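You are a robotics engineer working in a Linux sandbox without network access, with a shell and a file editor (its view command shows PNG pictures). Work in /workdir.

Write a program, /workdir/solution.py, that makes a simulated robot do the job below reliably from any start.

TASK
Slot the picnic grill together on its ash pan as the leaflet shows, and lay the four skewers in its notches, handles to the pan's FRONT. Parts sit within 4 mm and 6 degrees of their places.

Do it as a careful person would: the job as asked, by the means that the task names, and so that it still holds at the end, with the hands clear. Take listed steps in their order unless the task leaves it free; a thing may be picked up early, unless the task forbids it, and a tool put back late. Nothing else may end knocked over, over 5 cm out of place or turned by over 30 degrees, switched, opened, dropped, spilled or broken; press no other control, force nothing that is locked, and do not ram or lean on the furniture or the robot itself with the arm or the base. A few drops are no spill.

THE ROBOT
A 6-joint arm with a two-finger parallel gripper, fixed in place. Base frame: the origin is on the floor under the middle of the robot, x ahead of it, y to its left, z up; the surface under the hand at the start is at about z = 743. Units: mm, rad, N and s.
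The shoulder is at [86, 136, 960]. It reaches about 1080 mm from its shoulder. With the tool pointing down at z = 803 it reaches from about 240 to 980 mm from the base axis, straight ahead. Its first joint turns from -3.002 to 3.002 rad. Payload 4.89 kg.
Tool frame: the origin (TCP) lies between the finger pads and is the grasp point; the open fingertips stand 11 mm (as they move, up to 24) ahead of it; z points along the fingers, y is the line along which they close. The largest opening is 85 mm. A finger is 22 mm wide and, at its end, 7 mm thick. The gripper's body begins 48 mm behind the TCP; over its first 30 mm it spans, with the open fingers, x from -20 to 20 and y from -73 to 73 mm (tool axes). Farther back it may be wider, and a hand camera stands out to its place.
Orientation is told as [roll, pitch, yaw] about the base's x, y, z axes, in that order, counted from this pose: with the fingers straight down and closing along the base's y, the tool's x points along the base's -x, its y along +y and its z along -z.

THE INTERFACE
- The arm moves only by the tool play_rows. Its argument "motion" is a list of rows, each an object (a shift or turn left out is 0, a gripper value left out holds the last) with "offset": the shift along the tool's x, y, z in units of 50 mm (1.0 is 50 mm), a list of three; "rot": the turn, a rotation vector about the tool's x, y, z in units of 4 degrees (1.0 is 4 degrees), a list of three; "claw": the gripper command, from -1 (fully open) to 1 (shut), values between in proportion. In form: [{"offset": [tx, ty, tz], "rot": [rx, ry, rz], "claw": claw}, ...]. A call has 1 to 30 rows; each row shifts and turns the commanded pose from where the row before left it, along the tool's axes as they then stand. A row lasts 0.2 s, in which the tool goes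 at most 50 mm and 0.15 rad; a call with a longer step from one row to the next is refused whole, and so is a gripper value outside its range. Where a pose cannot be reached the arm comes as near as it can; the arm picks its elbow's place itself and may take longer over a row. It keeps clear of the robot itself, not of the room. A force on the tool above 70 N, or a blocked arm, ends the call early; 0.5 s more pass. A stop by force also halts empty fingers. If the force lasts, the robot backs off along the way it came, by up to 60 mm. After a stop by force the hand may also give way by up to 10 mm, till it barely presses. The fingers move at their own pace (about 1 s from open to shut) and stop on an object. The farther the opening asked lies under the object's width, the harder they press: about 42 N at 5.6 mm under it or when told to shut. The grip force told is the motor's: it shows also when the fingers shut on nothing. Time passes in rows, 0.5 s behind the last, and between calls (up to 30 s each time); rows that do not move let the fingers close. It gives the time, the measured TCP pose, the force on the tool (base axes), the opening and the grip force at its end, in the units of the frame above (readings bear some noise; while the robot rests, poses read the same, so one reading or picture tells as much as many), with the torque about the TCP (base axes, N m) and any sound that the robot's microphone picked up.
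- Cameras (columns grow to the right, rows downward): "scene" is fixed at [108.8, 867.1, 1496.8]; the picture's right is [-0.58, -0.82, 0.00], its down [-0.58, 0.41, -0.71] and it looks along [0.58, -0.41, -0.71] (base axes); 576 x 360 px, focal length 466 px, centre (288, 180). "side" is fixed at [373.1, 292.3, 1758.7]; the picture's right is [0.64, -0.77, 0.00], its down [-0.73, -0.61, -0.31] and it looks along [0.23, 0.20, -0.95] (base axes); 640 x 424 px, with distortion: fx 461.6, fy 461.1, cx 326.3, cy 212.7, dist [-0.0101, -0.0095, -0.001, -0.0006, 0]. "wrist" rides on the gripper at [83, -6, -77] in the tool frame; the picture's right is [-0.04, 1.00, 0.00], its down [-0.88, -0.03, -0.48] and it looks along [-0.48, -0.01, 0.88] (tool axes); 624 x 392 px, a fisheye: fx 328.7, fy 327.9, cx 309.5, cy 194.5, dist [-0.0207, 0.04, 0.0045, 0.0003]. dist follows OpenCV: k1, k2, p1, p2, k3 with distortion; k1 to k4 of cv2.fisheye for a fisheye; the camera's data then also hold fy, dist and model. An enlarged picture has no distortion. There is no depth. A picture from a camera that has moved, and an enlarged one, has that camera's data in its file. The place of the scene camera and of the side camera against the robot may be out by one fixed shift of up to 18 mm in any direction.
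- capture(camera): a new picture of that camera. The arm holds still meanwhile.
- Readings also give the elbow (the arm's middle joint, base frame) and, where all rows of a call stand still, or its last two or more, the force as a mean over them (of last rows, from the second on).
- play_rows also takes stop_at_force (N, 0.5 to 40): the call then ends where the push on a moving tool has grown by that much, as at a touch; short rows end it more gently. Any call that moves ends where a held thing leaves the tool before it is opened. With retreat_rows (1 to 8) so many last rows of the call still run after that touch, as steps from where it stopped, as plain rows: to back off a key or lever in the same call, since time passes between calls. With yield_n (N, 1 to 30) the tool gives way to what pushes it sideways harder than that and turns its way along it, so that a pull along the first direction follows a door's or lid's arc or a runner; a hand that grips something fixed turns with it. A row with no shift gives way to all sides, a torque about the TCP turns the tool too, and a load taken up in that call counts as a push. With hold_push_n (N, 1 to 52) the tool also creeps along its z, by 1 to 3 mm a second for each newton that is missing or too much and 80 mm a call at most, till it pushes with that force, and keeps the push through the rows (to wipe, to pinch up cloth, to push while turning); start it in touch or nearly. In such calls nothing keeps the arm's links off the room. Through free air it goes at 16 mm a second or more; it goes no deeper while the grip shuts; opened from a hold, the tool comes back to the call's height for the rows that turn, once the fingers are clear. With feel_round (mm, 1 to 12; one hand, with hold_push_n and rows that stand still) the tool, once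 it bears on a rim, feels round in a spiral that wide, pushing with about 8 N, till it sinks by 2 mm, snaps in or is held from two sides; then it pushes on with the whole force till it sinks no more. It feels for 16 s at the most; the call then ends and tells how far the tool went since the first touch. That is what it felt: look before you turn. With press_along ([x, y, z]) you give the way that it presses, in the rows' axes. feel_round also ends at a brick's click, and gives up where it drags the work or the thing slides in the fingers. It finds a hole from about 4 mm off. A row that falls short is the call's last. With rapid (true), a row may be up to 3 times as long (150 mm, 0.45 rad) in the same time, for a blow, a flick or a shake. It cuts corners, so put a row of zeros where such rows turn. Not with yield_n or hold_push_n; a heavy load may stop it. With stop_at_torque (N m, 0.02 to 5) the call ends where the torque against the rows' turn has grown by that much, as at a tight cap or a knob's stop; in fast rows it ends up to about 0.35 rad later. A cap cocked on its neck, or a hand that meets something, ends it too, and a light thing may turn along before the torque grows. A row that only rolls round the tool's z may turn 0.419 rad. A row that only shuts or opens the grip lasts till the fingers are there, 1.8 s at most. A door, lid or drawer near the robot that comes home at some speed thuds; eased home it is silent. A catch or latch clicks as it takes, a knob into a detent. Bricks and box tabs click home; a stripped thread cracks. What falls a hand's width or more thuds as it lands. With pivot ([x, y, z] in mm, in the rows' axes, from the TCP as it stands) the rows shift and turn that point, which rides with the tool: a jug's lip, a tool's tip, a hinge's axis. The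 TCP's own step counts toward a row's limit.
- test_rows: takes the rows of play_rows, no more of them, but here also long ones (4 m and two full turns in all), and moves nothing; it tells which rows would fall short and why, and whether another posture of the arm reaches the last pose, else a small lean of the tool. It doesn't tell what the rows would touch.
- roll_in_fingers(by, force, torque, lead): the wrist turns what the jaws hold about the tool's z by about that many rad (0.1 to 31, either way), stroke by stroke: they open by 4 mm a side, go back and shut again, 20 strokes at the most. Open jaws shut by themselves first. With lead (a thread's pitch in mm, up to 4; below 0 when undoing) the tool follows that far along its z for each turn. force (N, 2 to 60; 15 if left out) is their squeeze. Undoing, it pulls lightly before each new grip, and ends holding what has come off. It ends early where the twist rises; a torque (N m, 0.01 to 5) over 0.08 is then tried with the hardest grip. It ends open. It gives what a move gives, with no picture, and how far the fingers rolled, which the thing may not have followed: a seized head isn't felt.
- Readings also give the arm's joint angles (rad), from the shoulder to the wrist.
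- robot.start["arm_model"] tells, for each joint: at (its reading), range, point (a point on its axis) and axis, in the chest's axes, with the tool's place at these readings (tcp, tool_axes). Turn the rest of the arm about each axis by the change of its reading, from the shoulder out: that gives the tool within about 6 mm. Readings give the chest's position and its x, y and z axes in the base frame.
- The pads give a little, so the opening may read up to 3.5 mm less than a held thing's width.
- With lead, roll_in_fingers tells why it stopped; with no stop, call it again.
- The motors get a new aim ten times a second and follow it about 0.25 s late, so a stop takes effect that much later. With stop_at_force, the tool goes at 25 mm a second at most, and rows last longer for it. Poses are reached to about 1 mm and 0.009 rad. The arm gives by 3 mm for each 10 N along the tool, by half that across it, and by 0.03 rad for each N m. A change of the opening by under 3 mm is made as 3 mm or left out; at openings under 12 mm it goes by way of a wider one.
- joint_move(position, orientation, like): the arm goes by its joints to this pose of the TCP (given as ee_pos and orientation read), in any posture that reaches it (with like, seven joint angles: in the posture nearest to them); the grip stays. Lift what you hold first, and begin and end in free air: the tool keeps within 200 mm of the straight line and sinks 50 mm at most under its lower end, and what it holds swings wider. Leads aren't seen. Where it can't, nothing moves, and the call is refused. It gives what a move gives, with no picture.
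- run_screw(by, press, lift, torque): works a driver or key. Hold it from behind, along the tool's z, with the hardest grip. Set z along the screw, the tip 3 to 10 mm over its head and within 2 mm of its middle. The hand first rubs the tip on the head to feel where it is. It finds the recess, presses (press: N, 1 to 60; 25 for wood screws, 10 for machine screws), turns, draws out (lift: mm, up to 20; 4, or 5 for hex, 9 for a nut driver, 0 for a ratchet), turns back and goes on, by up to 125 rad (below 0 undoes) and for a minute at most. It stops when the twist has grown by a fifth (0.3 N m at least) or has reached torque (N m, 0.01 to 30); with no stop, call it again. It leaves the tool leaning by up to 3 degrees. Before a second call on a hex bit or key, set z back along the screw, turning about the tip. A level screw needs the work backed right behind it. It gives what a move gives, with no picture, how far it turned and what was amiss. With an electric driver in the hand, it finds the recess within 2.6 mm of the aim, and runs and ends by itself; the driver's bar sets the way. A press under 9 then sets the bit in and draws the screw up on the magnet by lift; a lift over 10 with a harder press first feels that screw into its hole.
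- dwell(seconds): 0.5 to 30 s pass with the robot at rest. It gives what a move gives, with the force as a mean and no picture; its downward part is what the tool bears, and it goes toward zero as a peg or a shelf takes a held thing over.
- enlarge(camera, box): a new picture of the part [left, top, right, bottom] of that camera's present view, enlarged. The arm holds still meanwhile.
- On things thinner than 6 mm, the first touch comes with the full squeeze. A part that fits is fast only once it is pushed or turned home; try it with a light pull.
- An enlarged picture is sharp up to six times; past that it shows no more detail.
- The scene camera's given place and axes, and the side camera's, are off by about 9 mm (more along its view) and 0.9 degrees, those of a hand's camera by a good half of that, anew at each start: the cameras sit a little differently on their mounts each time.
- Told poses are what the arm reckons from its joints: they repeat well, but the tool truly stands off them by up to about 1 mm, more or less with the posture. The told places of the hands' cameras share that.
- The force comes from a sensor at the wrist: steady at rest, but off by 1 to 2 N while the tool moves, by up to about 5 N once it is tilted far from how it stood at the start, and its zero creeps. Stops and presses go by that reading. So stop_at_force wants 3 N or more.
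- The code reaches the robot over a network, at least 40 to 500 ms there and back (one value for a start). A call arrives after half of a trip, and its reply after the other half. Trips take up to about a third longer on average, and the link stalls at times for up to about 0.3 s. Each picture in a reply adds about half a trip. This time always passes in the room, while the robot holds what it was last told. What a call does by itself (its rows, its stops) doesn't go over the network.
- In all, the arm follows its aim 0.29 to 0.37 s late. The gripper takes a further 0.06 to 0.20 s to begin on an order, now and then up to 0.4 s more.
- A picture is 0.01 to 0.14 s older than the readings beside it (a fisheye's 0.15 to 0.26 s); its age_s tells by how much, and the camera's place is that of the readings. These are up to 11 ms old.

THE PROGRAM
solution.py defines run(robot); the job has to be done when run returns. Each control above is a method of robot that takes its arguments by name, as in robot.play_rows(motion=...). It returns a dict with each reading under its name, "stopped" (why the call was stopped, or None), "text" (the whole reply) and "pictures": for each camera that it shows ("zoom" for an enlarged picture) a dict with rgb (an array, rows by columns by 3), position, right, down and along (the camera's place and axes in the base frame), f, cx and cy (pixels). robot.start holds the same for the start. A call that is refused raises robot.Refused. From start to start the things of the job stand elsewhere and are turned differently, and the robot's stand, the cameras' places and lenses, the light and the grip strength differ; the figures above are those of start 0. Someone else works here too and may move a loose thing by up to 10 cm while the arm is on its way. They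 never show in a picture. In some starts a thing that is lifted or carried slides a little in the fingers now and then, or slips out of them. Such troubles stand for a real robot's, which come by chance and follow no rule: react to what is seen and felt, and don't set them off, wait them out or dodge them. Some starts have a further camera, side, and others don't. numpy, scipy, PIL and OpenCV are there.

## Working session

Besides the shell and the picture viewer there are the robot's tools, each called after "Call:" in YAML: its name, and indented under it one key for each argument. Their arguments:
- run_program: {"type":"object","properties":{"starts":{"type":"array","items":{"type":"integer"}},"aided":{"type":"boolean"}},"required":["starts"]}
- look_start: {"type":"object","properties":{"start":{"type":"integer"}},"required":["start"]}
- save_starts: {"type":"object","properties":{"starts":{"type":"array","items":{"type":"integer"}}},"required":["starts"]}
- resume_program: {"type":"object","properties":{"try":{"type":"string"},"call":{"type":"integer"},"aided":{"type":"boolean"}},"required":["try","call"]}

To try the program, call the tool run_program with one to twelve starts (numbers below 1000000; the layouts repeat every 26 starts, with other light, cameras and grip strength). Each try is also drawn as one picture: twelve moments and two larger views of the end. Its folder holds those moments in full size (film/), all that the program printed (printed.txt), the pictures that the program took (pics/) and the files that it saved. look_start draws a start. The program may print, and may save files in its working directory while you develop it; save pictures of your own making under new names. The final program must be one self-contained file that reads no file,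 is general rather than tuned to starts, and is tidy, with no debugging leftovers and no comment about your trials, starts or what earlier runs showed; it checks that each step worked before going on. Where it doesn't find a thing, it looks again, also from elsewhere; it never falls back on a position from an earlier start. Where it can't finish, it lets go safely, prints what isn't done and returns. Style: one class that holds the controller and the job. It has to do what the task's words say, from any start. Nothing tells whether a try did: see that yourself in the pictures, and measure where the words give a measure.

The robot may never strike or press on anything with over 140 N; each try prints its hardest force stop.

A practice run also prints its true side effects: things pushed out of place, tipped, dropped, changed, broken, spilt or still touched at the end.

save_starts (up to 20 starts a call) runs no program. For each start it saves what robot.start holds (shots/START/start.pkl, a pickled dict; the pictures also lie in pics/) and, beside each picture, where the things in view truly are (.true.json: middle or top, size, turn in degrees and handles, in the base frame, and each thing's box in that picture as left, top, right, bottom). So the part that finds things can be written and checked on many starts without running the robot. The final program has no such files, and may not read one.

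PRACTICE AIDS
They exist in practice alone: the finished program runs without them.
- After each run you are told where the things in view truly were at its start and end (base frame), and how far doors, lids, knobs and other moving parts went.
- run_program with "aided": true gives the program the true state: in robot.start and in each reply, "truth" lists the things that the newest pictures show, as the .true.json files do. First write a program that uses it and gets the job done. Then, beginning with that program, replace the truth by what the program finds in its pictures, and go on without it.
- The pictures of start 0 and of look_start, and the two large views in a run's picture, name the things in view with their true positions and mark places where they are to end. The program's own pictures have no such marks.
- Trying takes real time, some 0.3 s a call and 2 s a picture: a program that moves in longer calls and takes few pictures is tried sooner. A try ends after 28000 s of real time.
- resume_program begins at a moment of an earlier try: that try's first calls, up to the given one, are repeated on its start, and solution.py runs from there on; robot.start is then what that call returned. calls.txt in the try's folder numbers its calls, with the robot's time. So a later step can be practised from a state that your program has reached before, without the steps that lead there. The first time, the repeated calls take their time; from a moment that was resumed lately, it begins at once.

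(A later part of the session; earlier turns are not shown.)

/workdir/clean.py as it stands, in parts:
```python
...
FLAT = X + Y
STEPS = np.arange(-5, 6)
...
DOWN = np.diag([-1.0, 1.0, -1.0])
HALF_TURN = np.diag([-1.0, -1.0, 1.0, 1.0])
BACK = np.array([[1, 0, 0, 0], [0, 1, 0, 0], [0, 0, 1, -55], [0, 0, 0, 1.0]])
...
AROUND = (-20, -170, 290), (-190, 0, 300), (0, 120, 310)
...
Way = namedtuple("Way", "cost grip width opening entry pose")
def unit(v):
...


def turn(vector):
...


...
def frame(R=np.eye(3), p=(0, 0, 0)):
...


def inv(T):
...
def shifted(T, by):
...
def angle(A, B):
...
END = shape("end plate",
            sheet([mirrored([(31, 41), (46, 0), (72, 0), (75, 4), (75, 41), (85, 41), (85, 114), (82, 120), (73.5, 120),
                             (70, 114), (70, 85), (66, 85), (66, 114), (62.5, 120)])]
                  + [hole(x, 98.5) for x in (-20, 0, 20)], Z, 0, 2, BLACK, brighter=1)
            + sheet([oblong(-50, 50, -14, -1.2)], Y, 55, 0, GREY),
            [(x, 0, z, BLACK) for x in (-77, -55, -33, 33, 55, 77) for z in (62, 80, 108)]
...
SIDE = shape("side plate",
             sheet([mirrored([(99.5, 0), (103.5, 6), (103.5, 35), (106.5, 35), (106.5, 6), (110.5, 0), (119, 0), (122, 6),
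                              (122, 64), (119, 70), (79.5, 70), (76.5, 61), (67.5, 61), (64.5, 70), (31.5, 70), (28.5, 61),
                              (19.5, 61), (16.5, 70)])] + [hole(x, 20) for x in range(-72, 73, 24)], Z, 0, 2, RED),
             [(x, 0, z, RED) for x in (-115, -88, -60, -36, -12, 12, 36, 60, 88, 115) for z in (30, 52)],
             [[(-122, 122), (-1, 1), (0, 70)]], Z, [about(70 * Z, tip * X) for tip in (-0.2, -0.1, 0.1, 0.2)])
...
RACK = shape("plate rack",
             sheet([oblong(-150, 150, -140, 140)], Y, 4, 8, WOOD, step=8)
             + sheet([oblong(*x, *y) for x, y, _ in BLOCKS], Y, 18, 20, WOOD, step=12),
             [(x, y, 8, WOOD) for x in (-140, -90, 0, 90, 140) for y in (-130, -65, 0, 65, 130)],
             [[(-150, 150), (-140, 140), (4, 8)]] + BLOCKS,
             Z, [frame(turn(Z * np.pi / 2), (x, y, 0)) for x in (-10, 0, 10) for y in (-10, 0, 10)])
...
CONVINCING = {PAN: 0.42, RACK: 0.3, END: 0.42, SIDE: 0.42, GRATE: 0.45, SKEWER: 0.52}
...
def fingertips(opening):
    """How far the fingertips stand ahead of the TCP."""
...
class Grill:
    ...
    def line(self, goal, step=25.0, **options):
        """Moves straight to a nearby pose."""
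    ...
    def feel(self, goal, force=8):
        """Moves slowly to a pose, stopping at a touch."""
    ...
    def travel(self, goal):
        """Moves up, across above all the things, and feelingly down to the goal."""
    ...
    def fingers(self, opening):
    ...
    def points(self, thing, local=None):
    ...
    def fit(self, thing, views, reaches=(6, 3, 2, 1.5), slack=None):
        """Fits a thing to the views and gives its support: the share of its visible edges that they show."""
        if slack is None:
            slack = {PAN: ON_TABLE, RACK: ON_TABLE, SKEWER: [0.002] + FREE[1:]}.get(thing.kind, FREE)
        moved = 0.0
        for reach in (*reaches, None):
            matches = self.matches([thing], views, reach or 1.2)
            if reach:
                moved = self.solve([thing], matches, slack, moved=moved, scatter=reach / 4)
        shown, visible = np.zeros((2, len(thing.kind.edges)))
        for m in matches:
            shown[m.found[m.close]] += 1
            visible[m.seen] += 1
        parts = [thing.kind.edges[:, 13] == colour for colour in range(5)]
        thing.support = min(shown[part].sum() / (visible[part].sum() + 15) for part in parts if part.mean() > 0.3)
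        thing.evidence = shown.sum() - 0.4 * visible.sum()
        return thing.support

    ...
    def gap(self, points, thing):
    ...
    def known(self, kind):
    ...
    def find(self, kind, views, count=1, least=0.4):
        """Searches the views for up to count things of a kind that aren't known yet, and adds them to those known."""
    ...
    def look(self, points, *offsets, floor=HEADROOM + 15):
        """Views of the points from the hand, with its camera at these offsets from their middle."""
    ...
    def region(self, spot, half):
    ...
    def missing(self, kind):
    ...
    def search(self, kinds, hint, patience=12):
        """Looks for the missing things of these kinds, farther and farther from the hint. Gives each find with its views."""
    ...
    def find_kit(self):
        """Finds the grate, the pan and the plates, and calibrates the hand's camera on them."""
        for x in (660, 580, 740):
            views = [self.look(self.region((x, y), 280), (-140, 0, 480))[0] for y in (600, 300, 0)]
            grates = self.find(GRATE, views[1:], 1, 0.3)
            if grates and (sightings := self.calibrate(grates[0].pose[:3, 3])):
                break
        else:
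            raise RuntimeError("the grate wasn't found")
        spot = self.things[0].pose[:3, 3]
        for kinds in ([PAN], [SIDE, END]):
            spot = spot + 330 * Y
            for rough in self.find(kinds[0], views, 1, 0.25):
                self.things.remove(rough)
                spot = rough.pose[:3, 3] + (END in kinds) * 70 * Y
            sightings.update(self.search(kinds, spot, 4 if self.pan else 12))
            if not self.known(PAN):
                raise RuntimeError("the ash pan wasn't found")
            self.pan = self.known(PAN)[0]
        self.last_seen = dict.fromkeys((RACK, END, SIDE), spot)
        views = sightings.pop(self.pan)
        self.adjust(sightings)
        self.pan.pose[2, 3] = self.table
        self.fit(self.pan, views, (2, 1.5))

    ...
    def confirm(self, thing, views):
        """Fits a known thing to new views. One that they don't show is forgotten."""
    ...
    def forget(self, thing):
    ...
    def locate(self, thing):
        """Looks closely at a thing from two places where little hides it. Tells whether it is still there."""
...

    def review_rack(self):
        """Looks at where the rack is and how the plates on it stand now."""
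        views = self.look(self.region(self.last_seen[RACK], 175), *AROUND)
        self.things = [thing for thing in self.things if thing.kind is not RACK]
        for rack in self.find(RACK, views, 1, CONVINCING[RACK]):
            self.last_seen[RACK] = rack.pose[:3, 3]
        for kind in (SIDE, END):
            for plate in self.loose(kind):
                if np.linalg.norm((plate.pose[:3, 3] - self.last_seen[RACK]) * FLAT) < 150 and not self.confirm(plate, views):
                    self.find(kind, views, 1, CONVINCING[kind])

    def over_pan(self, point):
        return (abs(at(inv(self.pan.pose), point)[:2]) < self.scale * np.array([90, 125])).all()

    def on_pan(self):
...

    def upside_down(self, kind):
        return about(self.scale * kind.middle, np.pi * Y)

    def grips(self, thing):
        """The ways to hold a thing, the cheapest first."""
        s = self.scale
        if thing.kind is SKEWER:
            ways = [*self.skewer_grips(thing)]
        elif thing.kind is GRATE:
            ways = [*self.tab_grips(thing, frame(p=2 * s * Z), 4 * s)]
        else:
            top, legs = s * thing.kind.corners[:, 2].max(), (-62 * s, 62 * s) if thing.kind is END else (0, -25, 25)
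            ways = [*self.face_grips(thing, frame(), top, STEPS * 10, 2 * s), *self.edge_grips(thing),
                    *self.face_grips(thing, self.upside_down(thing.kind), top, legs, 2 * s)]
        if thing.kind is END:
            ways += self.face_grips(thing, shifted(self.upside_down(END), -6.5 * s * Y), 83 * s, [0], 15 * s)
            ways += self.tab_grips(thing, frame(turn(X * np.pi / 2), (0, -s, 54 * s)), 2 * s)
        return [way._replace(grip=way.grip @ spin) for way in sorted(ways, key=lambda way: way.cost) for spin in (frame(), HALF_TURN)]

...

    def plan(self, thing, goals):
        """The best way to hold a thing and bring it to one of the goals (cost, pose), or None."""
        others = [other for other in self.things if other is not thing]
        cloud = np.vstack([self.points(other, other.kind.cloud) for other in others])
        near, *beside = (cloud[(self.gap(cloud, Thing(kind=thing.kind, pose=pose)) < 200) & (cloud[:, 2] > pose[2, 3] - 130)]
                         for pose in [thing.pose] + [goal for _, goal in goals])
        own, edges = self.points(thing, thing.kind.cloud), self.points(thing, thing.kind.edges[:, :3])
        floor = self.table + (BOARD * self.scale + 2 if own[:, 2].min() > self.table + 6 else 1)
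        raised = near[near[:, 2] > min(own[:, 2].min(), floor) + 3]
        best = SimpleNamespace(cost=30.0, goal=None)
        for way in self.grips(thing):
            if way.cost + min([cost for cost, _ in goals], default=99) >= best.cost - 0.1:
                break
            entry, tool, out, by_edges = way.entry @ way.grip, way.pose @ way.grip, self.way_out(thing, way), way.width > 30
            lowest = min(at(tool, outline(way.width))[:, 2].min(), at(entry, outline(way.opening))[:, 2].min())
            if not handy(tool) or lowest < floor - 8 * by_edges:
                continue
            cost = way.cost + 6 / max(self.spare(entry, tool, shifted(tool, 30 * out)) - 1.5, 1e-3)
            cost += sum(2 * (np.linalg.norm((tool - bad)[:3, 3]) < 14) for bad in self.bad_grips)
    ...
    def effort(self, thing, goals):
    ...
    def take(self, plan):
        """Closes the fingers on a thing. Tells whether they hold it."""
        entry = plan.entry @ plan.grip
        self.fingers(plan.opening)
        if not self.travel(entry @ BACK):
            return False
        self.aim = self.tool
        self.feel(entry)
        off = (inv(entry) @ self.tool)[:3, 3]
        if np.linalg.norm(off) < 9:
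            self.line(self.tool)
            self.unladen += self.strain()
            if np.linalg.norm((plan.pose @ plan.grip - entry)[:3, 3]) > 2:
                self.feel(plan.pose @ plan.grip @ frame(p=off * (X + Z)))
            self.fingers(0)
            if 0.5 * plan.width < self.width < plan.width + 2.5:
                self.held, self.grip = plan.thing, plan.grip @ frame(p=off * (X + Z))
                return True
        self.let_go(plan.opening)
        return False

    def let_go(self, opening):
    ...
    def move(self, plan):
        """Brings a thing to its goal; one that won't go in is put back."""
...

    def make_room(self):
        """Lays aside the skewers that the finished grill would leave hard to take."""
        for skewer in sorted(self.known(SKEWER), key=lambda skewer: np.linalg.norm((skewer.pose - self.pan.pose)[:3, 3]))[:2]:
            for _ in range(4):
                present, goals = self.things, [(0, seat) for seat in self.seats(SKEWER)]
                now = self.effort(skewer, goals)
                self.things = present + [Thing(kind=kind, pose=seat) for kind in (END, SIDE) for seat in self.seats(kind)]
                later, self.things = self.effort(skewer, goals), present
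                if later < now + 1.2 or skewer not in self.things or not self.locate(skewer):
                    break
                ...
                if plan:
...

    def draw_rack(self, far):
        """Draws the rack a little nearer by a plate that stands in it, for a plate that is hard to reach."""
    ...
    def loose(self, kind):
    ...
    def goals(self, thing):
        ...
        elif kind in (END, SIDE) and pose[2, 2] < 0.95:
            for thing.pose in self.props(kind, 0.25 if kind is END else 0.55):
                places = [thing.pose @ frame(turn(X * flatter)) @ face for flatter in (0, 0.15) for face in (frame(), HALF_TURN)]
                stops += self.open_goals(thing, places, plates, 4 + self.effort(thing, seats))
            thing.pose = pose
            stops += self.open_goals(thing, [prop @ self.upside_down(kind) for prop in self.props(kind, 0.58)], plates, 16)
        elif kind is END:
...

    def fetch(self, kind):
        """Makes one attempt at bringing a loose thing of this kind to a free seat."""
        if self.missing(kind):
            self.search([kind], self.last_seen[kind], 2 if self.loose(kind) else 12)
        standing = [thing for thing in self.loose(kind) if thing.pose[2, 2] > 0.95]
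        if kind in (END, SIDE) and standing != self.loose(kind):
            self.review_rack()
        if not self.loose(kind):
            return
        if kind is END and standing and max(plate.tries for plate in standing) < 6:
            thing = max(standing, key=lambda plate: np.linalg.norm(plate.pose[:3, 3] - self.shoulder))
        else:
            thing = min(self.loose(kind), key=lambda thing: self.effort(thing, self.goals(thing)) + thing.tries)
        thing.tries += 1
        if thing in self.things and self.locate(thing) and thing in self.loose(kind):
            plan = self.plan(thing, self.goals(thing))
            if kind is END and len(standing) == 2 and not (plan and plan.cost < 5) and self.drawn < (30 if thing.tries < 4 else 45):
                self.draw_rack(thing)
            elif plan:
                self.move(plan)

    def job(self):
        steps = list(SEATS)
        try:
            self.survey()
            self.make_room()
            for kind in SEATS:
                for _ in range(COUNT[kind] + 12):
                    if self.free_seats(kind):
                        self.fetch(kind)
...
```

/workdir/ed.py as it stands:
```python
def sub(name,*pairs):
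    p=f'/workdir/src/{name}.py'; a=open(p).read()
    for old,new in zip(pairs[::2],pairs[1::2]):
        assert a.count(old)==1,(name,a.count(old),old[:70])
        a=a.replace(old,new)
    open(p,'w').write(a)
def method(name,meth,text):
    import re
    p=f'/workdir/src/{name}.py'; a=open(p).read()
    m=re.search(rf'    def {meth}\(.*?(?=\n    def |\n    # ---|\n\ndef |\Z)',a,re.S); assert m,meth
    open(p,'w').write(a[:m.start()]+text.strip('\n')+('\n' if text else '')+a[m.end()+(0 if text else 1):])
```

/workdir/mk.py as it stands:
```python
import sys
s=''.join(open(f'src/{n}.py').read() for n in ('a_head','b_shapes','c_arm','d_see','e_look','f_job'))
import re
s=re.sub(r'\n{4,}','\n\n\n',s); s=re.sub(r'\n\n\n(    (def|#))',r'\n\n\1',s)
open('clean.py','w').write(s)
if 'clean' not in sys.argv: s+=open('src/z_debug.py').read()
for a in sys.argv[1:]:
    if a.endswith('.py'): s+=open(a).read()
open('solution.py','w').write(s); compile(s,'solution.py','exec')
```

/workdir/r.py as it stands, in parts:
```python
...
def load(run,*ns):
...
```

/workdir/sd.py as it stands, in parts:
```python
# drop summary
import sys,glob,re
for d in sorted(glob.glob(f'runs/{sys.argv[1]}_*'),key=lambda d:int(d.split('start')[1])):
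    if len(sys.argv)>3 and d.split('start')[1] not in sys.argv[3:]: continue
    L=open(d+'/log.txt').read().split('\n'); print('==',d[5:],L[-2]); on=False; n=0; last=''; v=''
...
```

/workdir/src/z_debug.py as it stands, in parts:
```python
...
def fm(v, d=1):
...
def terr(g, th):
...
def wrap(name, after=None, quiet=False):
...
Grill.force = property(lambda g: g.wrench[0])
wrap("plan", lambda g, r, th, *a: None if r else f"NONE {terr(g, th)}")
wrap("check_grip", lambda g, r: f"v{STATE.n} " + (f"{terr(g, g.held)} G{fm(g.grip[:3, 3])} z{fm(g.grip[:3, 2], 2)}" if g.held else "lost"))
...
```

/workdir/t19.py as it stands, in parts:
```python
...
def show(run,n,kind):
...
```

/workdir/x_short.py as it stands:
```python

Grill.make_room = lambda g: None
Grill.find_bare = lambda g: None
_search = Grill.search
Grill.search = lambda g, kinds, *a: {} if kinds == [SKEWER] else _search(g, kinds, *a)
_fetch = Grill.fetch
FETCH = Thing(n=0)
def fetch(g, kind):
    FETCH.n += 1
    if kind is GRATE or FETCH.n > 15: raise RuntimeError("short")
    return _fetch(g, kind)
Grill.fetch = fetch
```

View /workdir/pics/a.png

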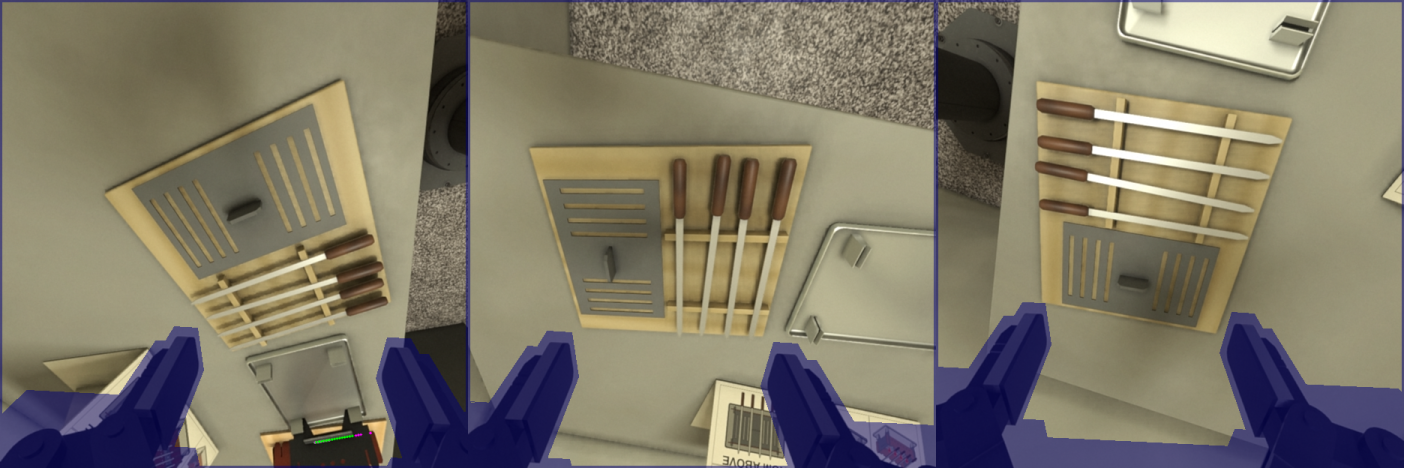

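```bash
cd /workdir && python3 - <<'E'
from ed import *
sub('d_see','''        thing.support = min(shown[part].sum() / (visible[part].sum() + 15) for part in parts if part.mean() > 0.3)''',
'''        thing.support = min(shown[part].sum() / max(visible[part].sum() + 15, 0.7 * part.sum()) for part in parts if part.mean() > 0.3)''')
method('e_look','review_rack','''
    def review_rack(self):
        """Looks at where the rack is and how the plates on it stand now."""
        spot = self.last_seen[RACK]
        views = self.look(self.region(spot, 175), *AROUND)
        for kind in (SIDE, END):
            for plate in self.loose(kind):
                if np.linalg.norm((plate.pose[:3, 3] - spot) * FLAT) < 150 and not self.confirm(plate, views):
                    self.find(kind, views, 1, CONVINCING[kind])
        if not any(self.confirm(rack, views) for rack in self.known(RACK)):
            for rack in self.find(RACK, views, 1, CONVINCING[RACK]):
                if np.linalg.norm((rack.pose[:3, 3] - spot) * FLAT) > 160:
                    self.things.remove(rack)
''')
sub('e_look','''        self.last_seen = dict.fromkeys((RACK, END, SIDE), spot)
''','''        plates = [plate.pose[:3, 3] for plate in self.known(END) + self.known(SIDE)]
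        self.last_seen = dict.fromkeys((RACK, END, SIDE), np.mean(plates or [spot], 0))
''')
sub('f_job','''    def upside_down(self, kind):''','''    def presses(self, thing):
        """Ways to set the shut fingertips on a lying plate."""
        for x, yaw, slant in product(STEPS[1::2] * 18, np.arange(12) * np.pi / 6, (0, -0.3, 0.3, -0.6, 0.6)):
            spot = self.points(thing, thing.kind.middle * 1.25 * Z + x * X)
            R = turn(Z * yaw) @ turn(Y * slant) @ DOWN
            tool = frame(R, spot + 3 * Z - R @ (11 * np.sign(-R[2, 0]), 0, 24))
            yield Way((x / 50) ** 2 + 4 * slant ** 2, inv(thing.pose) @ tool, 0, 0, thing.pose, thing.pose)

    def upside_down(self, kind):''',
'''        """The ways to hold a thing, the cheapest first."""''','''        """The ways to hold a thing."""''',
'''for way in sorted(ways, key=lambda way: way.cost) for spin in''','''for way in ways for spin in''',
'''    def plan(self, thing, goals):''','''    def plan(self, thing, goals, ways=None):''',
'''        for way in self.grips(thing):''','''        for way in sorted(ways or self.grips(thing), key=lambda way: way.cost):''',
'''            if np.linalg.norm((plan.pose @ plan.grip - entry)[:3, 3]) > 2:
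                self.feel(plan.pose @ plan.grip @ frame(p=off * (X + Z)))
            self.fingers(0)
''','''            if plan.thing.pose[2, 2] > 0.985 and angle(plan.pose, plan.thing.pose) > 0.02:
                self.feel(plan.pose @ plan.grip @ frame(p=off * (X + Z)))
            self.fingers(0)
            rise = (plan.pose @ plan.grip - entry)[2, 3]
            if rise > 3:
                self.feel(shifted(self.aim, (rise + 4) * Z), 15)
                self.line(self.aim)
''',
'''    def make_room(self):''','''    def drag(self, plan):
        """Slides a lying plate to its goal under the fingertips."""
        self.fingers(0)
        if self.travel(plan.pose @ plan.grip @ BACK):
            self.feel(plan.pose @ plan.grip @ frame(p=10 * Z), 6)
            if np.linalg.norm((self.tool - plan.pose @ plan.grip)[:3, 3]) < 11:
                self.line(shifted(self.aim, (plan.goal - plan.pose)[:3, 3]), step=5, hold_push_n=8)
            self.aim = self.tool
            self.let_go(0)
            self.forget(plan.thing)
            self.last_seen[plan.thing.kind] += (plan.goal - plan.pose)[:3, 3] * 0.7

    def make_room(self):''')
method('f_job','props','''
    def props(self, kind, slopes):
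        """Places where a plate can lie on the rack, its foot against one pair of blocks and its top raised by the next.

        Each is given as the poses, at these slopes, from which it settles there.
        """
        run = 43 if kind is END else 15
        for rack, y, side in product(self.known(RACK), (0, 65, -65), (1, -1)):
            ahead = rack.pose[:3, 0 if kind is END else 1] * side
            flat = np.stack([np.cross(Z, ahead), -Z, -ahead], 1)
            if ahead[0] > -0.5:
                yield [frame(flat @ turn(X * slope),
                             self.points(rack, (0, y, max(12, 35 - (2 * run + 5) * np.tan(slope)))) + self.scale * run * ahead)
                       for slope in slopes]

    def slides(self, thing, goals):
        """Where a lying plate can be slid to, each place with the effort of getting it from there to one of the goals."""
        pose, places = thing.pose, []
        inner = self.points(thing, 0.88 * thing.kind.cloud[::7] + 0.12 * thing.kind.middle) + 4 * Z
        front = min(other.pose[0, 3] for other in [self.pan] + self.known(RACK)) - 135
        for heading in np.arange(12) * np.pi / 6:
            way = turn(Z * heading) @ unit(pose[:3, 0] * FLAT)
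            for far in range(2, 136, 2):
                thing.pose = shifted(pose, far * way)
                if any(self.gap(inner + far * way, other).min() < 0 for other in self.things if other is not thing):
                    break
                if far in (24, 70, 134) and inner[:, 0].mean() + far * way[0] > front:
                    places.append((far / 60 + self.effort(thing, goals), thing.pose))
        thing.pose = pose
        return places
''')
sub('f_job','''            for thing.pose in self.props(kind, 0.25 if kind is END else 0.55):
                places = [thing.pose @ frame(turn(X * flatter)) @ face for flatter in (0, 0.15) for face in (frame(), HALF_TURN)]
''','''            for prop in self.props(kind, (0.25, 0.05, -0.15) if kind is END else (0.55, 0.4)):
                thing.pose, places = prop[0], [place @ face for place in prop for face in (frame(), HALF_TURN)]
''','''[prop @ self.upside_down(kind) for prop in self.props(kind, 0.58)]''','''[place @ self.upside_down(kind) for place, in self.props(kind, [0.58])]''')
method('f_job','fetch','''
    def fetch(self, kind):
        """Makes one attempt at bringing a loose thing of this kind to a free seat, or nearer to it."""
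        if self.missing(kind):
            self.search([kind], self.last_seen[kind], 2 if self.loose(kind) else 12)
        if kind in (END, SIDE) and any(plate.pose[2, 2] < 0.95 for plate in self.loose(kind)):
            self.review_rack()
        if not self.loose(kind):
            return
        far_first = kind is END and sum(plate.pose[2, 2] > 0.95 and plate.tries < 6 for plate in self.loose(END)) == 2
        if far_first or len(self.loose(kind)) == 1:
            thing = max(self.loose(kind), key=lambda plate: np.linalg.norm(plate.pose[:3, 3] - self.shoulder))
        else:
            thing = min(self.loose(kind), key=lambda thing: min(30, self.effort(thing, self.goals(thing))) + thing.tries)
        thing.tries += 1
        if not (self.locate(thing) and thing in self.loose(kind)):
            return
        goals = self.goals(thing)
        plan, slide = self.plan(thing, goals), None
        cost = plan.cost if plan else 99
        if kind in (END, SIDE) and abs(thing.pose[2, 1]) > 0.8 and cost > 12.5:
            slide = self.plan(thing, self.slides(thing, goals), self.presses(thing))
        if slide and slide.cost < cost - 1:
            self.drag(slide)
        elif far_first and cost > 5 and self.drawn < (30 if thing.tries < 4 else 45):
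            self.draw_rack(thing)
        elif plan:
            self.move(plan)
''')
sub('z_debug','''wrap("plan", lambda g, r, th, *a: None if r else f"NONE {terr(g, th)}")''',
'''import sys
wrap("plan", lambda g, r, th, *a: None if r or sys._getframe(2).f_code.co_name == "effort" else f"NONE {len(a)} {terr(g, th)}")
wrap("drag", lambda g, r, p: f"cost {p.cost:.1f} by {fm((p.goal - p.pose)[:3, 3], 0)}")''')
E
sed -i 's/FETCH.n > 15/FETCH.n > 14/' x_short.py; sed -i 's/|take|/|take|drag|/' sd.py
python3 mk.py x_drop.py x_short.py && cat > t20.py <<'E'
from t19 import *
def sl(run,n,kind):
    g,v=load(run,n); th=g.loose(kind)[0]; t=time.time(); G=g.goals(th); p=g.plan(th,G); S=g.slides(th,G); s=g.plan(th,S,g.presses(th))
    print(run,p and round(p.cost,1),len(g.known(RACK)),[(int(c),fm((q-th.pose)[:2,3],0)) for c,q in S],s and (round(s.cost,1),fm((s.goal-th.pose)[:2,3],0)),round(time.time()-t))
if __name__=='__main__':
  sl('019_start21',77,SIDE); sl('019_start7',128,SIDE); sl('019_start14',56,END); show('019_start18',81,END); sl('019_start1',134,SIDE)
E
python3 t20.py
```

```text
019_start21 None 1 [(99, '[-24 2]'), (100, '[-70 5]'), (10, '[-134 10]'), (99, '[24 -2]'), (100, '[70 -5]'), (10, '[134 -10]'), (99, '[22 10]'), (99, '[-20 13]')] (np.float64(11.4), '[-134 10]') 10
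019_start7 None 1 [(12, '[-22 9]'), (8, '[-64 28]'), (13, '[-24 -3]'), (25, '[-19 -14]'), (7, '[-56 -42]'), (23, '[-9 -22]'), (8, '[-28 -64]'), (21, '[3 -24]'), (8, '[8 -69]'), (21, '[14 -19]'), (7, '[42 -56]'), (99, '[22 -9]')] (np.float64(8.2), '[-56 -42]') 28
019_start14 18.5 1 [(19, '[23 -5]'), (27, '[68 -16]'), (3, '[131 -30]'), (14, '[23 7]'), (14, '[-18 16]'), (17, '[-23 5]'), (15, '[-68 16]'), (3, '[-131 30]')] (np.float64(4.3), '[-131 30]') 23
019_start18 81 end s0.00 t105/105 e[0.7 0.4 -0.0] y-0.1 1 2.0s (np.float64(14.8), '[0 1 82]', '[0.00 0.97 0.25]', np.float64(-1.83), np.float64(-1.83), 85, '[0.00 -0.00 -1.00]', 'goal', np.float64(-1.72), '[613 770 787]')
    then 2.0s (np.float64(8.6), '[0 -30 55]', '[0.30 0.96 -0.00]', np.float64(-1.72), 24, '[0.09 0.31 -0.94]', 'goal', np.float64(-1.52), '[613 770 768]')
    then 2.0s (np.float64(6.3), '[0 0 130]', '[0.00 0.00 -1.00]', np.float64(-0.8), 29, '[0.71 0.12 -0.70]', 'goal', np.float64(-0.0), '[551 251 745]')
019_start1 14.9 1 [(16, '[24 1]'), (18, '[70 2]'), (14, '[134 5]'), (11, '[20 13]'), (9, '[-13 20]'), (11, '[-21 11]'), (12, '[-24 -1]'), (10, '[-70 -2]'), (11, '[-134 -5]'), (22, '[-20 -13]'), (26, '[21 -11]')] (np.float64(10.0), '[-13 20]') 15
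```

```bash
cd /workdir && ls && wc -l src/*.py && cat src/a_head.py src/b_shapes.py
```

```text
base.py
clean.py
ds.py
ed.py
fin.py
h.py
m1.py
m2.py
m3.py
mk.py
mkexp.py
mont.py
pics
r.py
rect.py
runs
sd.py
shots
sm.py
solution.py
src
src_ctx2
src_ctx3
src_ctx4
start0
t1.py
t10.py
t11.py
t12.py
t13.py
t14.py
t15.py
t16.py
t17.py
t18.py
t19.py
t2.py
t20.py
t3.py
t4.py
t5.py
t6.py
t7.py
t8.py
t9.py
tr.py
v.py
x_drop.py
x_short.py
   62 src/a_head.py
  103 src/aided.py
  174 src/b_shapes.py
  136 src/c_arm.py
  158 src/c_arm0.py
  295 src/d_see.py
  287 src/e_look.py
  407 src/f_job.py
   83 src/z_debug.py
 1705 total
"""Slots the picnic grill together on its ash pan and lays the four skewers in its notches."""
from collections import namedtuple
from itertools import product
from types import SimpleNamespace

import cv2
import numpy as np
from scipy.spatial.transform import Rotation

X, Y, Z = np.eye(3)
FLAT = X + Y
STEPS = np.arange(-5, 6)
HEADROOM = 160.0
BOARD = 8.5
DOWN = np.diag([-1.0, 1.0, -1.0])
HALF_TURN = np.diag([-1.0, -1.0, 1.0, 1.0])
BACK = np.array([[1, 0, 0, 0], [0, 1, 0, 0], [0, 0, 1, -55], [0, 0, 0, 1.0]])
FREE = [0.1, 0.1, 0.1, 10, 10, 10]
ON_TABLE = [0.0002, 0.0002, 0.1, 10, 10, 0.2]
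AROUND = (-20, -170, 290), (-190, 0, 300), (0, 120, 310)
RED, BLACK, BROWN, GREY, WOOD = range(5)
Thing = type("Thing", (SimpleNamespace,), {"__eq__": object.__eq__, "__hash__": object.__hash__})

# A way to hold a thing. The grip is the tool's pose in the thing's frame. The hand comes in as if the thing
# were at the entry, and holds it once it is at the pose.
Way = namedtuple("Way", "cost grip width opening entry pose")


def unit(v):
    return v / (np.linalg.norm(v, axis=-1, keepdims=True) + 1e-12)


def turn(vector):
    return Rotation.from_rotvec(vector).as_matrix()


def twist(T):
    return Rotation.from_matrix(T[:3, :3]).as_rotvec()


def frame(R=np.eye(3), p=(0, 0, 0)):
    T = np.eye(4)
    T[:3, :3], T[:3, 3] = R, p
    return T


def inv(T):
    return frame(T[:3, :3].T, -T[:3, :3].T @ T[:3, 3])


def at(T, points):
    return np.asarray(points, float) @ T[:3, :3].T + T[:3, 3]


def shifted(T, by):
    return frame(T[:3, :3], T[:3, 3] + by)


def angle(A, B):
    return float(np.arccos(np.clip((np.trace(A[:3, :3].T @ B[:3, :3]) - 1) / 2, -1, 1)))



def corners(box):
    return np.array(list(product(*box)), float)


def gaps(points, boxes):
    """How far each point is from the nearest of the boxes; below zero inside one."""
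    (low, high), points = np.array(boxes, np.float32).T[..., None].copy(), points.T[:, None].astype(np.float32, order="C")
    beyond = np.maximum(low - points, points - high)
    return (np.sqrt((np.maximum(beyond, 0) ** 2).sum(0)) + np.minimum(beyond.max(0), 0)).min(0)


def mirrored(half):
    return half + [(-u, v) for u, v in half[::-1]]


def oblong(u0, u1, v0, v1):
    return [(u0, v0), (u1, v0), (u1, v1), (u0, v1)]


def hole(u, v):
    return oblong(u - 4, u + 4, v - 4, v + 4)[::-1]


def sheet(loops, up, level, thickness, colour, radius=0.0, brighter=0, step=5.0):
    """Samples of the edges of a sheet that lies along x and up; its stuff is to the left of each loop.

    A row holds: point, tangent, outward direction, half the thickness as a vector, the edge's
    radius, its colour, and whether the picture has to get brighter outward.
    """
    through, rows = Y + Z - up, []
    for loop in loops:
        points = [u * X + v * up + level * through for u, v in loop]
        for a, b in zip(points, points[1:] + points[:1]):
            along, n = unit(b - a), max(1, int(np.linalg.norm(b - a) / step))
            outward = (along @ up) * X - (along @ X) * up
            rows += [[*(a + (i + 0.5) / n * (b - a)), *along, *outward, *through * thickness / 2, radius, colour, brighter]
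                     for i in range(n)]
    return rows


def about(point, vector):
    return frame(turn(vector), point - turn(vector) @ point)


def shape(name, edges, faces, boxes, twin=None, lookalikes=()):
    """A kind of thing: its edges, spots of known colour, the boxes that it fills, the axis of the half turn
    that leaves it the same, and the moves that leave it looking nearly the same."""
    edges, boxes = np.array(edges), np.array(boxes, float)
    bounds = np.stack([boxes[:, :, 0].min(0), boxes[:, :, 1].max(0)], 1)
    cloud = np.vstack([corners([np.linspace(a, b, int((b - a) / 5) + 2) for a, b in box]) for box in boxes])
    return Thing(name=name, edges=edges, faces=np.array(faces, float), boxes=boxes, cloud=cloud, corners=corners(bounds),
                 middle=bounds.mean(1), lookalikes=lookalikes,
                 twins=[np.eye(4)] + ([] if twin is None else [frame(turn(twin * np.pi))]))


# The kit as the leaflet draws it, in mm. Its true size is measured as one common scale.
PAN = shape("ash pan",
            sheet([oblong(-87.7, 87.7, -132.7, 132.7), oblong(-89.3, 89.3, -134.3, 134.3)[::-1]], Y, 12, 0, GREY, brighter=1, step=9)
            + sheet([oblong(-84.3, 84.3, -129.3, 129.3)[::-1]], Y, 4, 0, GREY, brighter=1, step=20)
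            + [row for y in (-105, 105) for row in
               sheet([oblong(52, 78.4, 4, 36), oblong(-78.4, -52, 4, 36)], Z, y, 9, GREY, brighter=1)],
            [(x, y, 4, GREY) for x in (-70, 0, 70) for y in (-120, -60, 0, 60, 120)],
            [[(-90, 90), (-135, 135), (0, 4)]]
            + [[x, (-135, 135), (0, 12)] for x in ((-90, -87), (87, 90))]
            + [[(-90, 90), y, (0, 12)] for y in ((-135, -132), (132, 135))]
            + [[x, (y - 4.5, y + 4.5), (0, 36)] for x in ((-78.4, -52), (52, 78.4)) for y in (-105, 105)], Z)
END = shape("end plate",
            sheet([mirrored([(31, 41), (46, 0), (72, 0), (75, 4), (75, 41), (85, 41), (85, 114), (82, 120), (73.5, 120),
                             (70, 114), (70, 85), (66, 85), (66, 114), (62.5, 120)])]
                  + [hole(x, 98.5) for x in (-20, 0, 20)], Z, 0, 2, BLACK, brighter=1)
            + sheet([oblong(-50, 50, -14, -1.2)], Y, 55, 0, GREY),
            [(x, 0, z, BLACK) for x in (-77, -55, -33, 33, 55, 77) for z in (62, 80, 108)]
            + [(x, 0, 33, BLACK) for x in (-65, -45, 45, 65)],
            [[(-85, 85), (-1, 1), (40, 120)], [(-75, -38), (-1, 1), (0, 40)], [(38, 75), (-1, 1), (0, 40)],
             [(-50, 50), (-14, -1), (53, 55)]],
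            None, [HALF_TURN] + [about(120 * Z, tip * X) for tip in (-0.1, 0.1)])
SIDE = shape("side plate",
             sheet([mirrored([(99.5, 0), (103.5, 6), (103.5, 35), (106.5, 35), (106.5, 6), (110.5, 0), (119, 0), (122, 6),
                              (122, 64), (119, 70), (79.5, 70), (76.5, 61), (67.5, 61), (64.5, 70), (31.5, 70), (28.5, 61),
                              (19.5, 61), (16.5, 70)])] + [hole(x, 20) for x in range(-72, 73, 24)], Z, 0, 2, RED),
             [(x, 0, z, RED) for x in (-115, -88, -60, -36, -12, 12, 36, 60, 88, 115) for z in (30, 52)],
             [[(-122, 122), (-1, 1), (0, 70)]], Z, [about(70 * Z, tip * X) for tip in (-0.2, -0.1, 0.1, 0.2)])
GRATE = shape("grate",
              sheet([oblong(-102, 102, -65, 65)] + [oblong(x - 3, x + 3, -48, 48)[::-1]
                                                    for x in (-90, -72, -54, -36, 36, 54, 72, 90)], Y, 1, 2, GREY, step=8)
              + sheet([oblong(-20, 20, 2, 30)], Z, 0, 4, BLACK, step=8),
              [(x, y, 2, GREY) for x in (-97, -63, -25, 25, 63, 97) for y in (-56, 0, 56)],
              [[(-102, 102), (-65, 65), (0, 2)], [(-20, 20), (-2, 2), (2, 30)]],
              Z, [frame(p=shift) for shift in (-5 * Y, 5 * Y, -18 * X, 18 * X)])
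SKEWER = shape("skewer",
               [row for row in sheet([oblong(-122, -70, -0.1, 0.1)], Y, 0, 0, BROWN, radius=7, step=2.5) if row[3]]
               + [row for row in sheet([oblong(-126, -66, -4, 4)], Y, 0, 9, BROWN, step=1.3) if row[4]]
               + [row for row in sheet([[(-66, -4), (114, -4), (126, -1), (126, 1), (114, 4), (-66, 4)]], Y, 0, 2, GREY)
                  if row[0] > -66],
               [(x, 0, 0, BROWN) for x in range(-123, -67, 3)] + [(x, 0, 0, GREY) for x in range(-62, 124, 8)],
               [[(-126, -66), (-7, 7), (-7, 7)], [(-66, 126), (-4, 4), (-1, 1)]],
               X, [about(-96 * X, vector) for vector in (-0.07 * Y, 0.07 * Y, *np.outer((-1, 1, 2), X) * np.pi / 4)]
               + [frame(p=shift) for shift in (-5 * X, 5 * X)])
BLOCKS = [[(x - 12, x + 12), (y - 12.5, y + 12.5), (8, 33)] for x in (-60, 60) for y in (-97.5, -32.5, 32.5, 97.5)]
RACK = shape("plate rack",
             sheet([oblong(-150, 150, -140, 140)], Y, 4, 8, WOOD, step=8)
             + sheet([oblong(*x, *y) for x, y, _ in BLOCKS], Y, 18, 20, WOOD, step=12),
             [(x, y, 8, WOOD) for x in (-140, -90, 0, 90, 140) for y in (-130, -65, 0, 65, 130)],
             [[(-150, 150), (-140, 140), (4, 8)]] + BLOCKS,
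             Z, [frame(turn(Z * np.pi / 2), (x, y, 0)) for x in (-10, 0, 10) for y in (-10, 0, 10)])

# The leaflet's steps: where the parts of each kind sit on the pan, whose x runs from its FRONT to its back.
SEATS = {END: [frame(p=(0, 105, 4)), HALF_TURN @ frame(p=(0, 105, 4))],
         SIDE: [frame(turn(Z * np.pi / 2), (x, 0, 54)) for x in (68, -68)],
         GRATE: [frame(turn(Z * np.pi / 2), (0, 0, 59))],
         SKEWER: [frame(p=(-22, y, 116)) for y in (72, 24, -24, -72)]}
RISE = {END: 50, SIDE: 88, GRATE: 85, SKEWER: 35}
COUNT = {PAN: 1, RACK: 1, **{kind: len(seats) for kind, seats in SEATS.items()}}
CONVINCING = {PAN: 0.42, RACK: 0.3, END: 0.42, SIDE: 0.42, GRATE: 0.45, SKEWER: 0.52}


def camera_frame(picture):
    axes = np.stack([picture["right"], picture["down"], picture["along"]], 1)
    return frame(Rotation.from_matrix(axes).as_matrix(), picture["position"])


def pixels(picture, points):
    """Where points, given in the camera's axes, lie in its picture."""
    flat = points[:, :2] / np.maximum(points[:, 2:], 1.0)
    if picture.get("model") == "fisheye":
        r = np.linalg.norm(flat, axis=1, keepdims=True) + 1e-12
        flat = flat / r * np.arctan(r) * np.polyval([*picture["dist"][::-1], 1], np.arctan(r) ** 2)
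    return flat * [picture["f"], picture.get("fy", picture["f"])] + [picture["cx"], picture["cy"]]


def hue(colours):
    return np.median((colours + 1.0) / (colours[:, 1:2] + 1.0), 0)


def fingertips(opening):
    """How far the fingertips stand ahead of the TCP."""
    return 24 - 13 * (max(opening, 0) / 85) ** 2.3


def gripper_boxes(opening):
    """The boxes that the gripper fills, in the tool frame."""
    y, tip = opening / 2, fingertips(opening)
    finger = [[(-11, 11), (y, y + 7), (tip - 38, tip)], [(-8, 8), (y + 7, y + 13), (tip - 38, tip - 6)],
              [(-15, 15), (y + 3, y + 36), (tip - 54, tip - 38)], [(-18, 18), (y / 2 + 4, y / 2 + 53), (-48, tip - 54)]]
    finger += [[x, (-y[1], -y[0]), z] for x, y, z in finger]
    return finger + [[(-20, 20), (-66 - y / 6, 66 + y / 6), (-78, -48)], [(-40, 40), (-60, 60), (-100, -72)],
                     [(-42, 42), (-42, 42), (-290, -100)], [(40, 115), (-36, 36), (-115, -62)]]




def outline(opening):
    return np.vstack([corners(box) for box in gripper_boxes(opening)])


def lean(pose):
    """How far a plate in this pose has tipped about its bottom edge."""
    return np.arctan2(pose[2, 1], pose[2, 2])


def handy(tool):
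    """Whether the hand points steeply enough down, and the wrist stays away from the back of the table."""
    return tool[2, 2] < -0.5 and tool[0, 2] > -0.55


def release(way):
    """How far the fingers open to let go of a grip."""
    return min(way.opening, way.width + 20)


def cramp(room):
    """The cost of working with this little room."""
    return max(0.0, 4 - room) ** 2 / 6
```

```bash
cd /workdir && cat src/c_arm.py
```

```text
class Grill:
    """The controller of the arm and the job itself."""

    def __init__(self, robot):
        self.robot = robot
        self.read(robot.start)
        self.aim = self.home = self.tool
        self.opening = 85
        self.lenses = robot.start["pictures"]
        self.mount = inv(self.tool) @ camera_frame(self.lenses["wrist"])
        self.camera_error = {camera: np.eye(4) for camera in self.lenses}
        self.tint, self.watchers = {}, []
        self.chance = np.random.default_rng(0)
        self.scale, self.table, self.right_end = 1.0, 743.0, -np.inf
        self.things, self.last_seen, self.fallen, self.bad_grips, self.bare = [], {}, set(), [], []
        self.unladen, self.drawn = np.zeros((2, 3)), 0.0
        self.pan = self.held = self.grip = None
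        model = robot.start["arm_model"]
        points, axes = np.array(model["point"]), np.array(model["axis"])
        self.shoulder = points[0] + robot.start["chest position"]
        self.hand_length = np.linalg.norm(model["tcp"] - points[6]) + abs((points[6] - points[5]) @ axes[6])
        self.wrist_length = abs((points[6] - points[5]) @ axes[5])
        self.arm_offset = (points[6] - points[0]) @ axes[1]
        self.arm_length = sum(np.linalg.norm(np.cross(points[b] - points[a], axes[1])) for a, b in ((1, 3), (3, 4)))
        self.roll_range = model["range"][6][1]

    # ------------------------------------------------------------------ the arm

    def read(self, reply):
        self.tool = frame(Rotation.from_euler("xyz", reply["orientation"]).as_matrix() @ DOWN, reply["ee_pos"])
        self.width, self.elbow = reply["width"], np.array(reply["elbow"])
        self.wrench = np.array([reply.get("mean force", reply["wrist_force"]), reply["moment"]])
        return reply

    def wrist(self, p, z):
        """For a TCP and a finger direction: the reach left over, and the tool's x at zero roll."""
        w = p - self.hand_length * z - self.shoulder
        swing = np.arctan2(w[1], w[0]) - np.arcsin(min(1.0, self.arm_offset / np.hypot(w[0], w[1])))
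        across = np.array([-np.sin(swing), np.cos(swing), 0.0])
        out = unit(np.array([-z[2] * across[1], z[2] * across[0], z[0] * across[1] - z[1] * across[0]]))
        stretch = np.linalg.norm(w - self.wrist_length * out - self.arm_offset * across)
        return min(self.arm_length - stretch, np.hypot(w[0], w[1]) - 260, w[1] - self.right_end), -out

    def posture(self, T):
        """The reach left over at this tool pose, and the angle of the last joint."""
        spare, x = self.wrist(T[:3, 3], T[:3, 2])
        return spare, np.arctan2(-x @ T[:3, 1], x @ T[:3, 0])

    def spare(self, *poses):
        """The least reach left over at these tool poses; below zero where one can't be reached."""
        return min(left if abs(roll) < self.roll_range - 0.08 else -99 for left, roll in map(self.posture, poses))

    def bulk(self):
        """The outermost points of the hand and of what it holds, in the tool frame."""
        load = [at(inv(self.grip), self.scale * self.held.kind.corners)] if self.held else []
        return np.vstack([outline(self.opening)] + load)

    def play(self, poses, **options):
        """Sends the tool through these poses. Tells whether it got through unstopped."""
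        for first in range(0, len(poses), 30):
            part, start = poses[first:first + 30], self.aim
            steps = [inv(before) @ pose for before, pose in zip([start] + part, part)]
            rows = [{"offset": (step[:3, 3] / 50).tolist(), "rot": (np.degrees(twist(step)) / 4).tolist(),
                     "claw": 1 - 2 * self.opening / 85} for step in steps]
            reply = self.read(self.robot.play_rows(motion=rows, **options))
            self.aim = part[-1]
            if self.held:
                self.held.pose = self.tool @ inv(self.grip)
                if self.width < 0.8 or "left the tool" in reply["text"]:
                    self.held = None
            if "row's line" in reply["text"]:
                way = unit((part[-1] - start)[:3, 3])
                self.aim = shifted(part[-1], way * (way @ (self.tool - part[-1])[:3, 3]))
                return False
            if reply["stopped"] or "short" in reply["text"]:
                self.aim = self.tool
                return False
        return True

    def line(self, goal, step=25.0, **options):
        """Moves straight to a nearby pose."""
        start = self.aim
        way, swing = (goal - start)[:3, 3], twist(inv(start) @ goal)
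        n = int(max(np.linalg.norm(way) / step, np.linalg.norm(swing) / 0.1)) + 1
        poses = [frame(start[:3, :3] @ turn(swing * i / n), start[:3, 3] + way * i / n) for i in range(1, n + 1)]
        return self.play(poses + poses[-1:], **options)

    def feel(self, goal, force=8):
        """Moves slowly to a pose, stopping at a touch."""
        return self.line(goal, step=5, stop_at_force=force)

    def between(self, start, goal, share, point):
        """A pose in reach, at or near the point, turned part way from the start to the goal as the last joint allows."""
        z = unit((1 - share) * start[:3, 2] + share * goal[:3, 2])
        for _ in range(4):
            spare, x = self.wrist(point, z)
            outward = (point - self.hand_length * z - self.shoulder) * FLAT
            if spare >= 2 or np.linalg.norm(outward) < 400:
                break
            point = point - unit(outward) * (2.1 - spare)
        x = turn(z * ((1 - share) * self.posture(start)[1] + share * self.posture(goal)[1])) @ x
        return frame(np.stack([x, np.cross(z, x), z], 1), point)

    def travel(self, goal):
        """Moves up, across above all the things, and feelingly down to the goal."""
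        start = self.aim = self.tool
        a, b, bulk = start[:3, 3], goal[:3, 3], self.bulk()
        lowest = min((bulk @ self.between(start, goal, t, a + t * (b - a))[2, :3]).min() for t in np.linspace(0, 1, 9))
        up, over = (np.r_[p[:2], max(p[2], self.table + HEADROOM - lowest)] for p in (a, b))
        swing = abs(self.posture(goal)[1] - self.posture(start)[1]) + angle(start, goal)
        for p, q, u, v in ((a, up, 0, 0), (up, over, 0, 1), (over, b, 1, 1)):
            n = int(max(np.linalg.norm(q - p) / 5, (v - u) * swing / 0.02, v - u))
            path = [self.between(start, goal, u + t * (v - u), p + t * (q - p)) for t in np.linspace(0, 1, n + 1)[1:]]
            if u == v:
                if not self.play(path + path[-1:] * 2 * u, stop_at_force=10):
                    return False
                continue
            poses = [self.aim]
            for pose, following in zip(path, path[1:]):
                if np.linalg.norm((following - poses[-1])[:3, 3]) > 45 or angle(following, poses[-1]) > 0.14:
                    poses.append(pose)
            if not self.play(poses[1:] + path[-1:] * 4):
                return False
        return True

    def fingers(self, opening):
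        if opening != self.opening:
            self.opening = opening
            self.play([self.aim])

    def strain(self, seconds=0.5):
        """The force and the moment on the resting hand, less those that it bore before it gripped."""
        self.read(self.robot.dwell(seconds=seconds))
        return self.wrench - self.unladen
```

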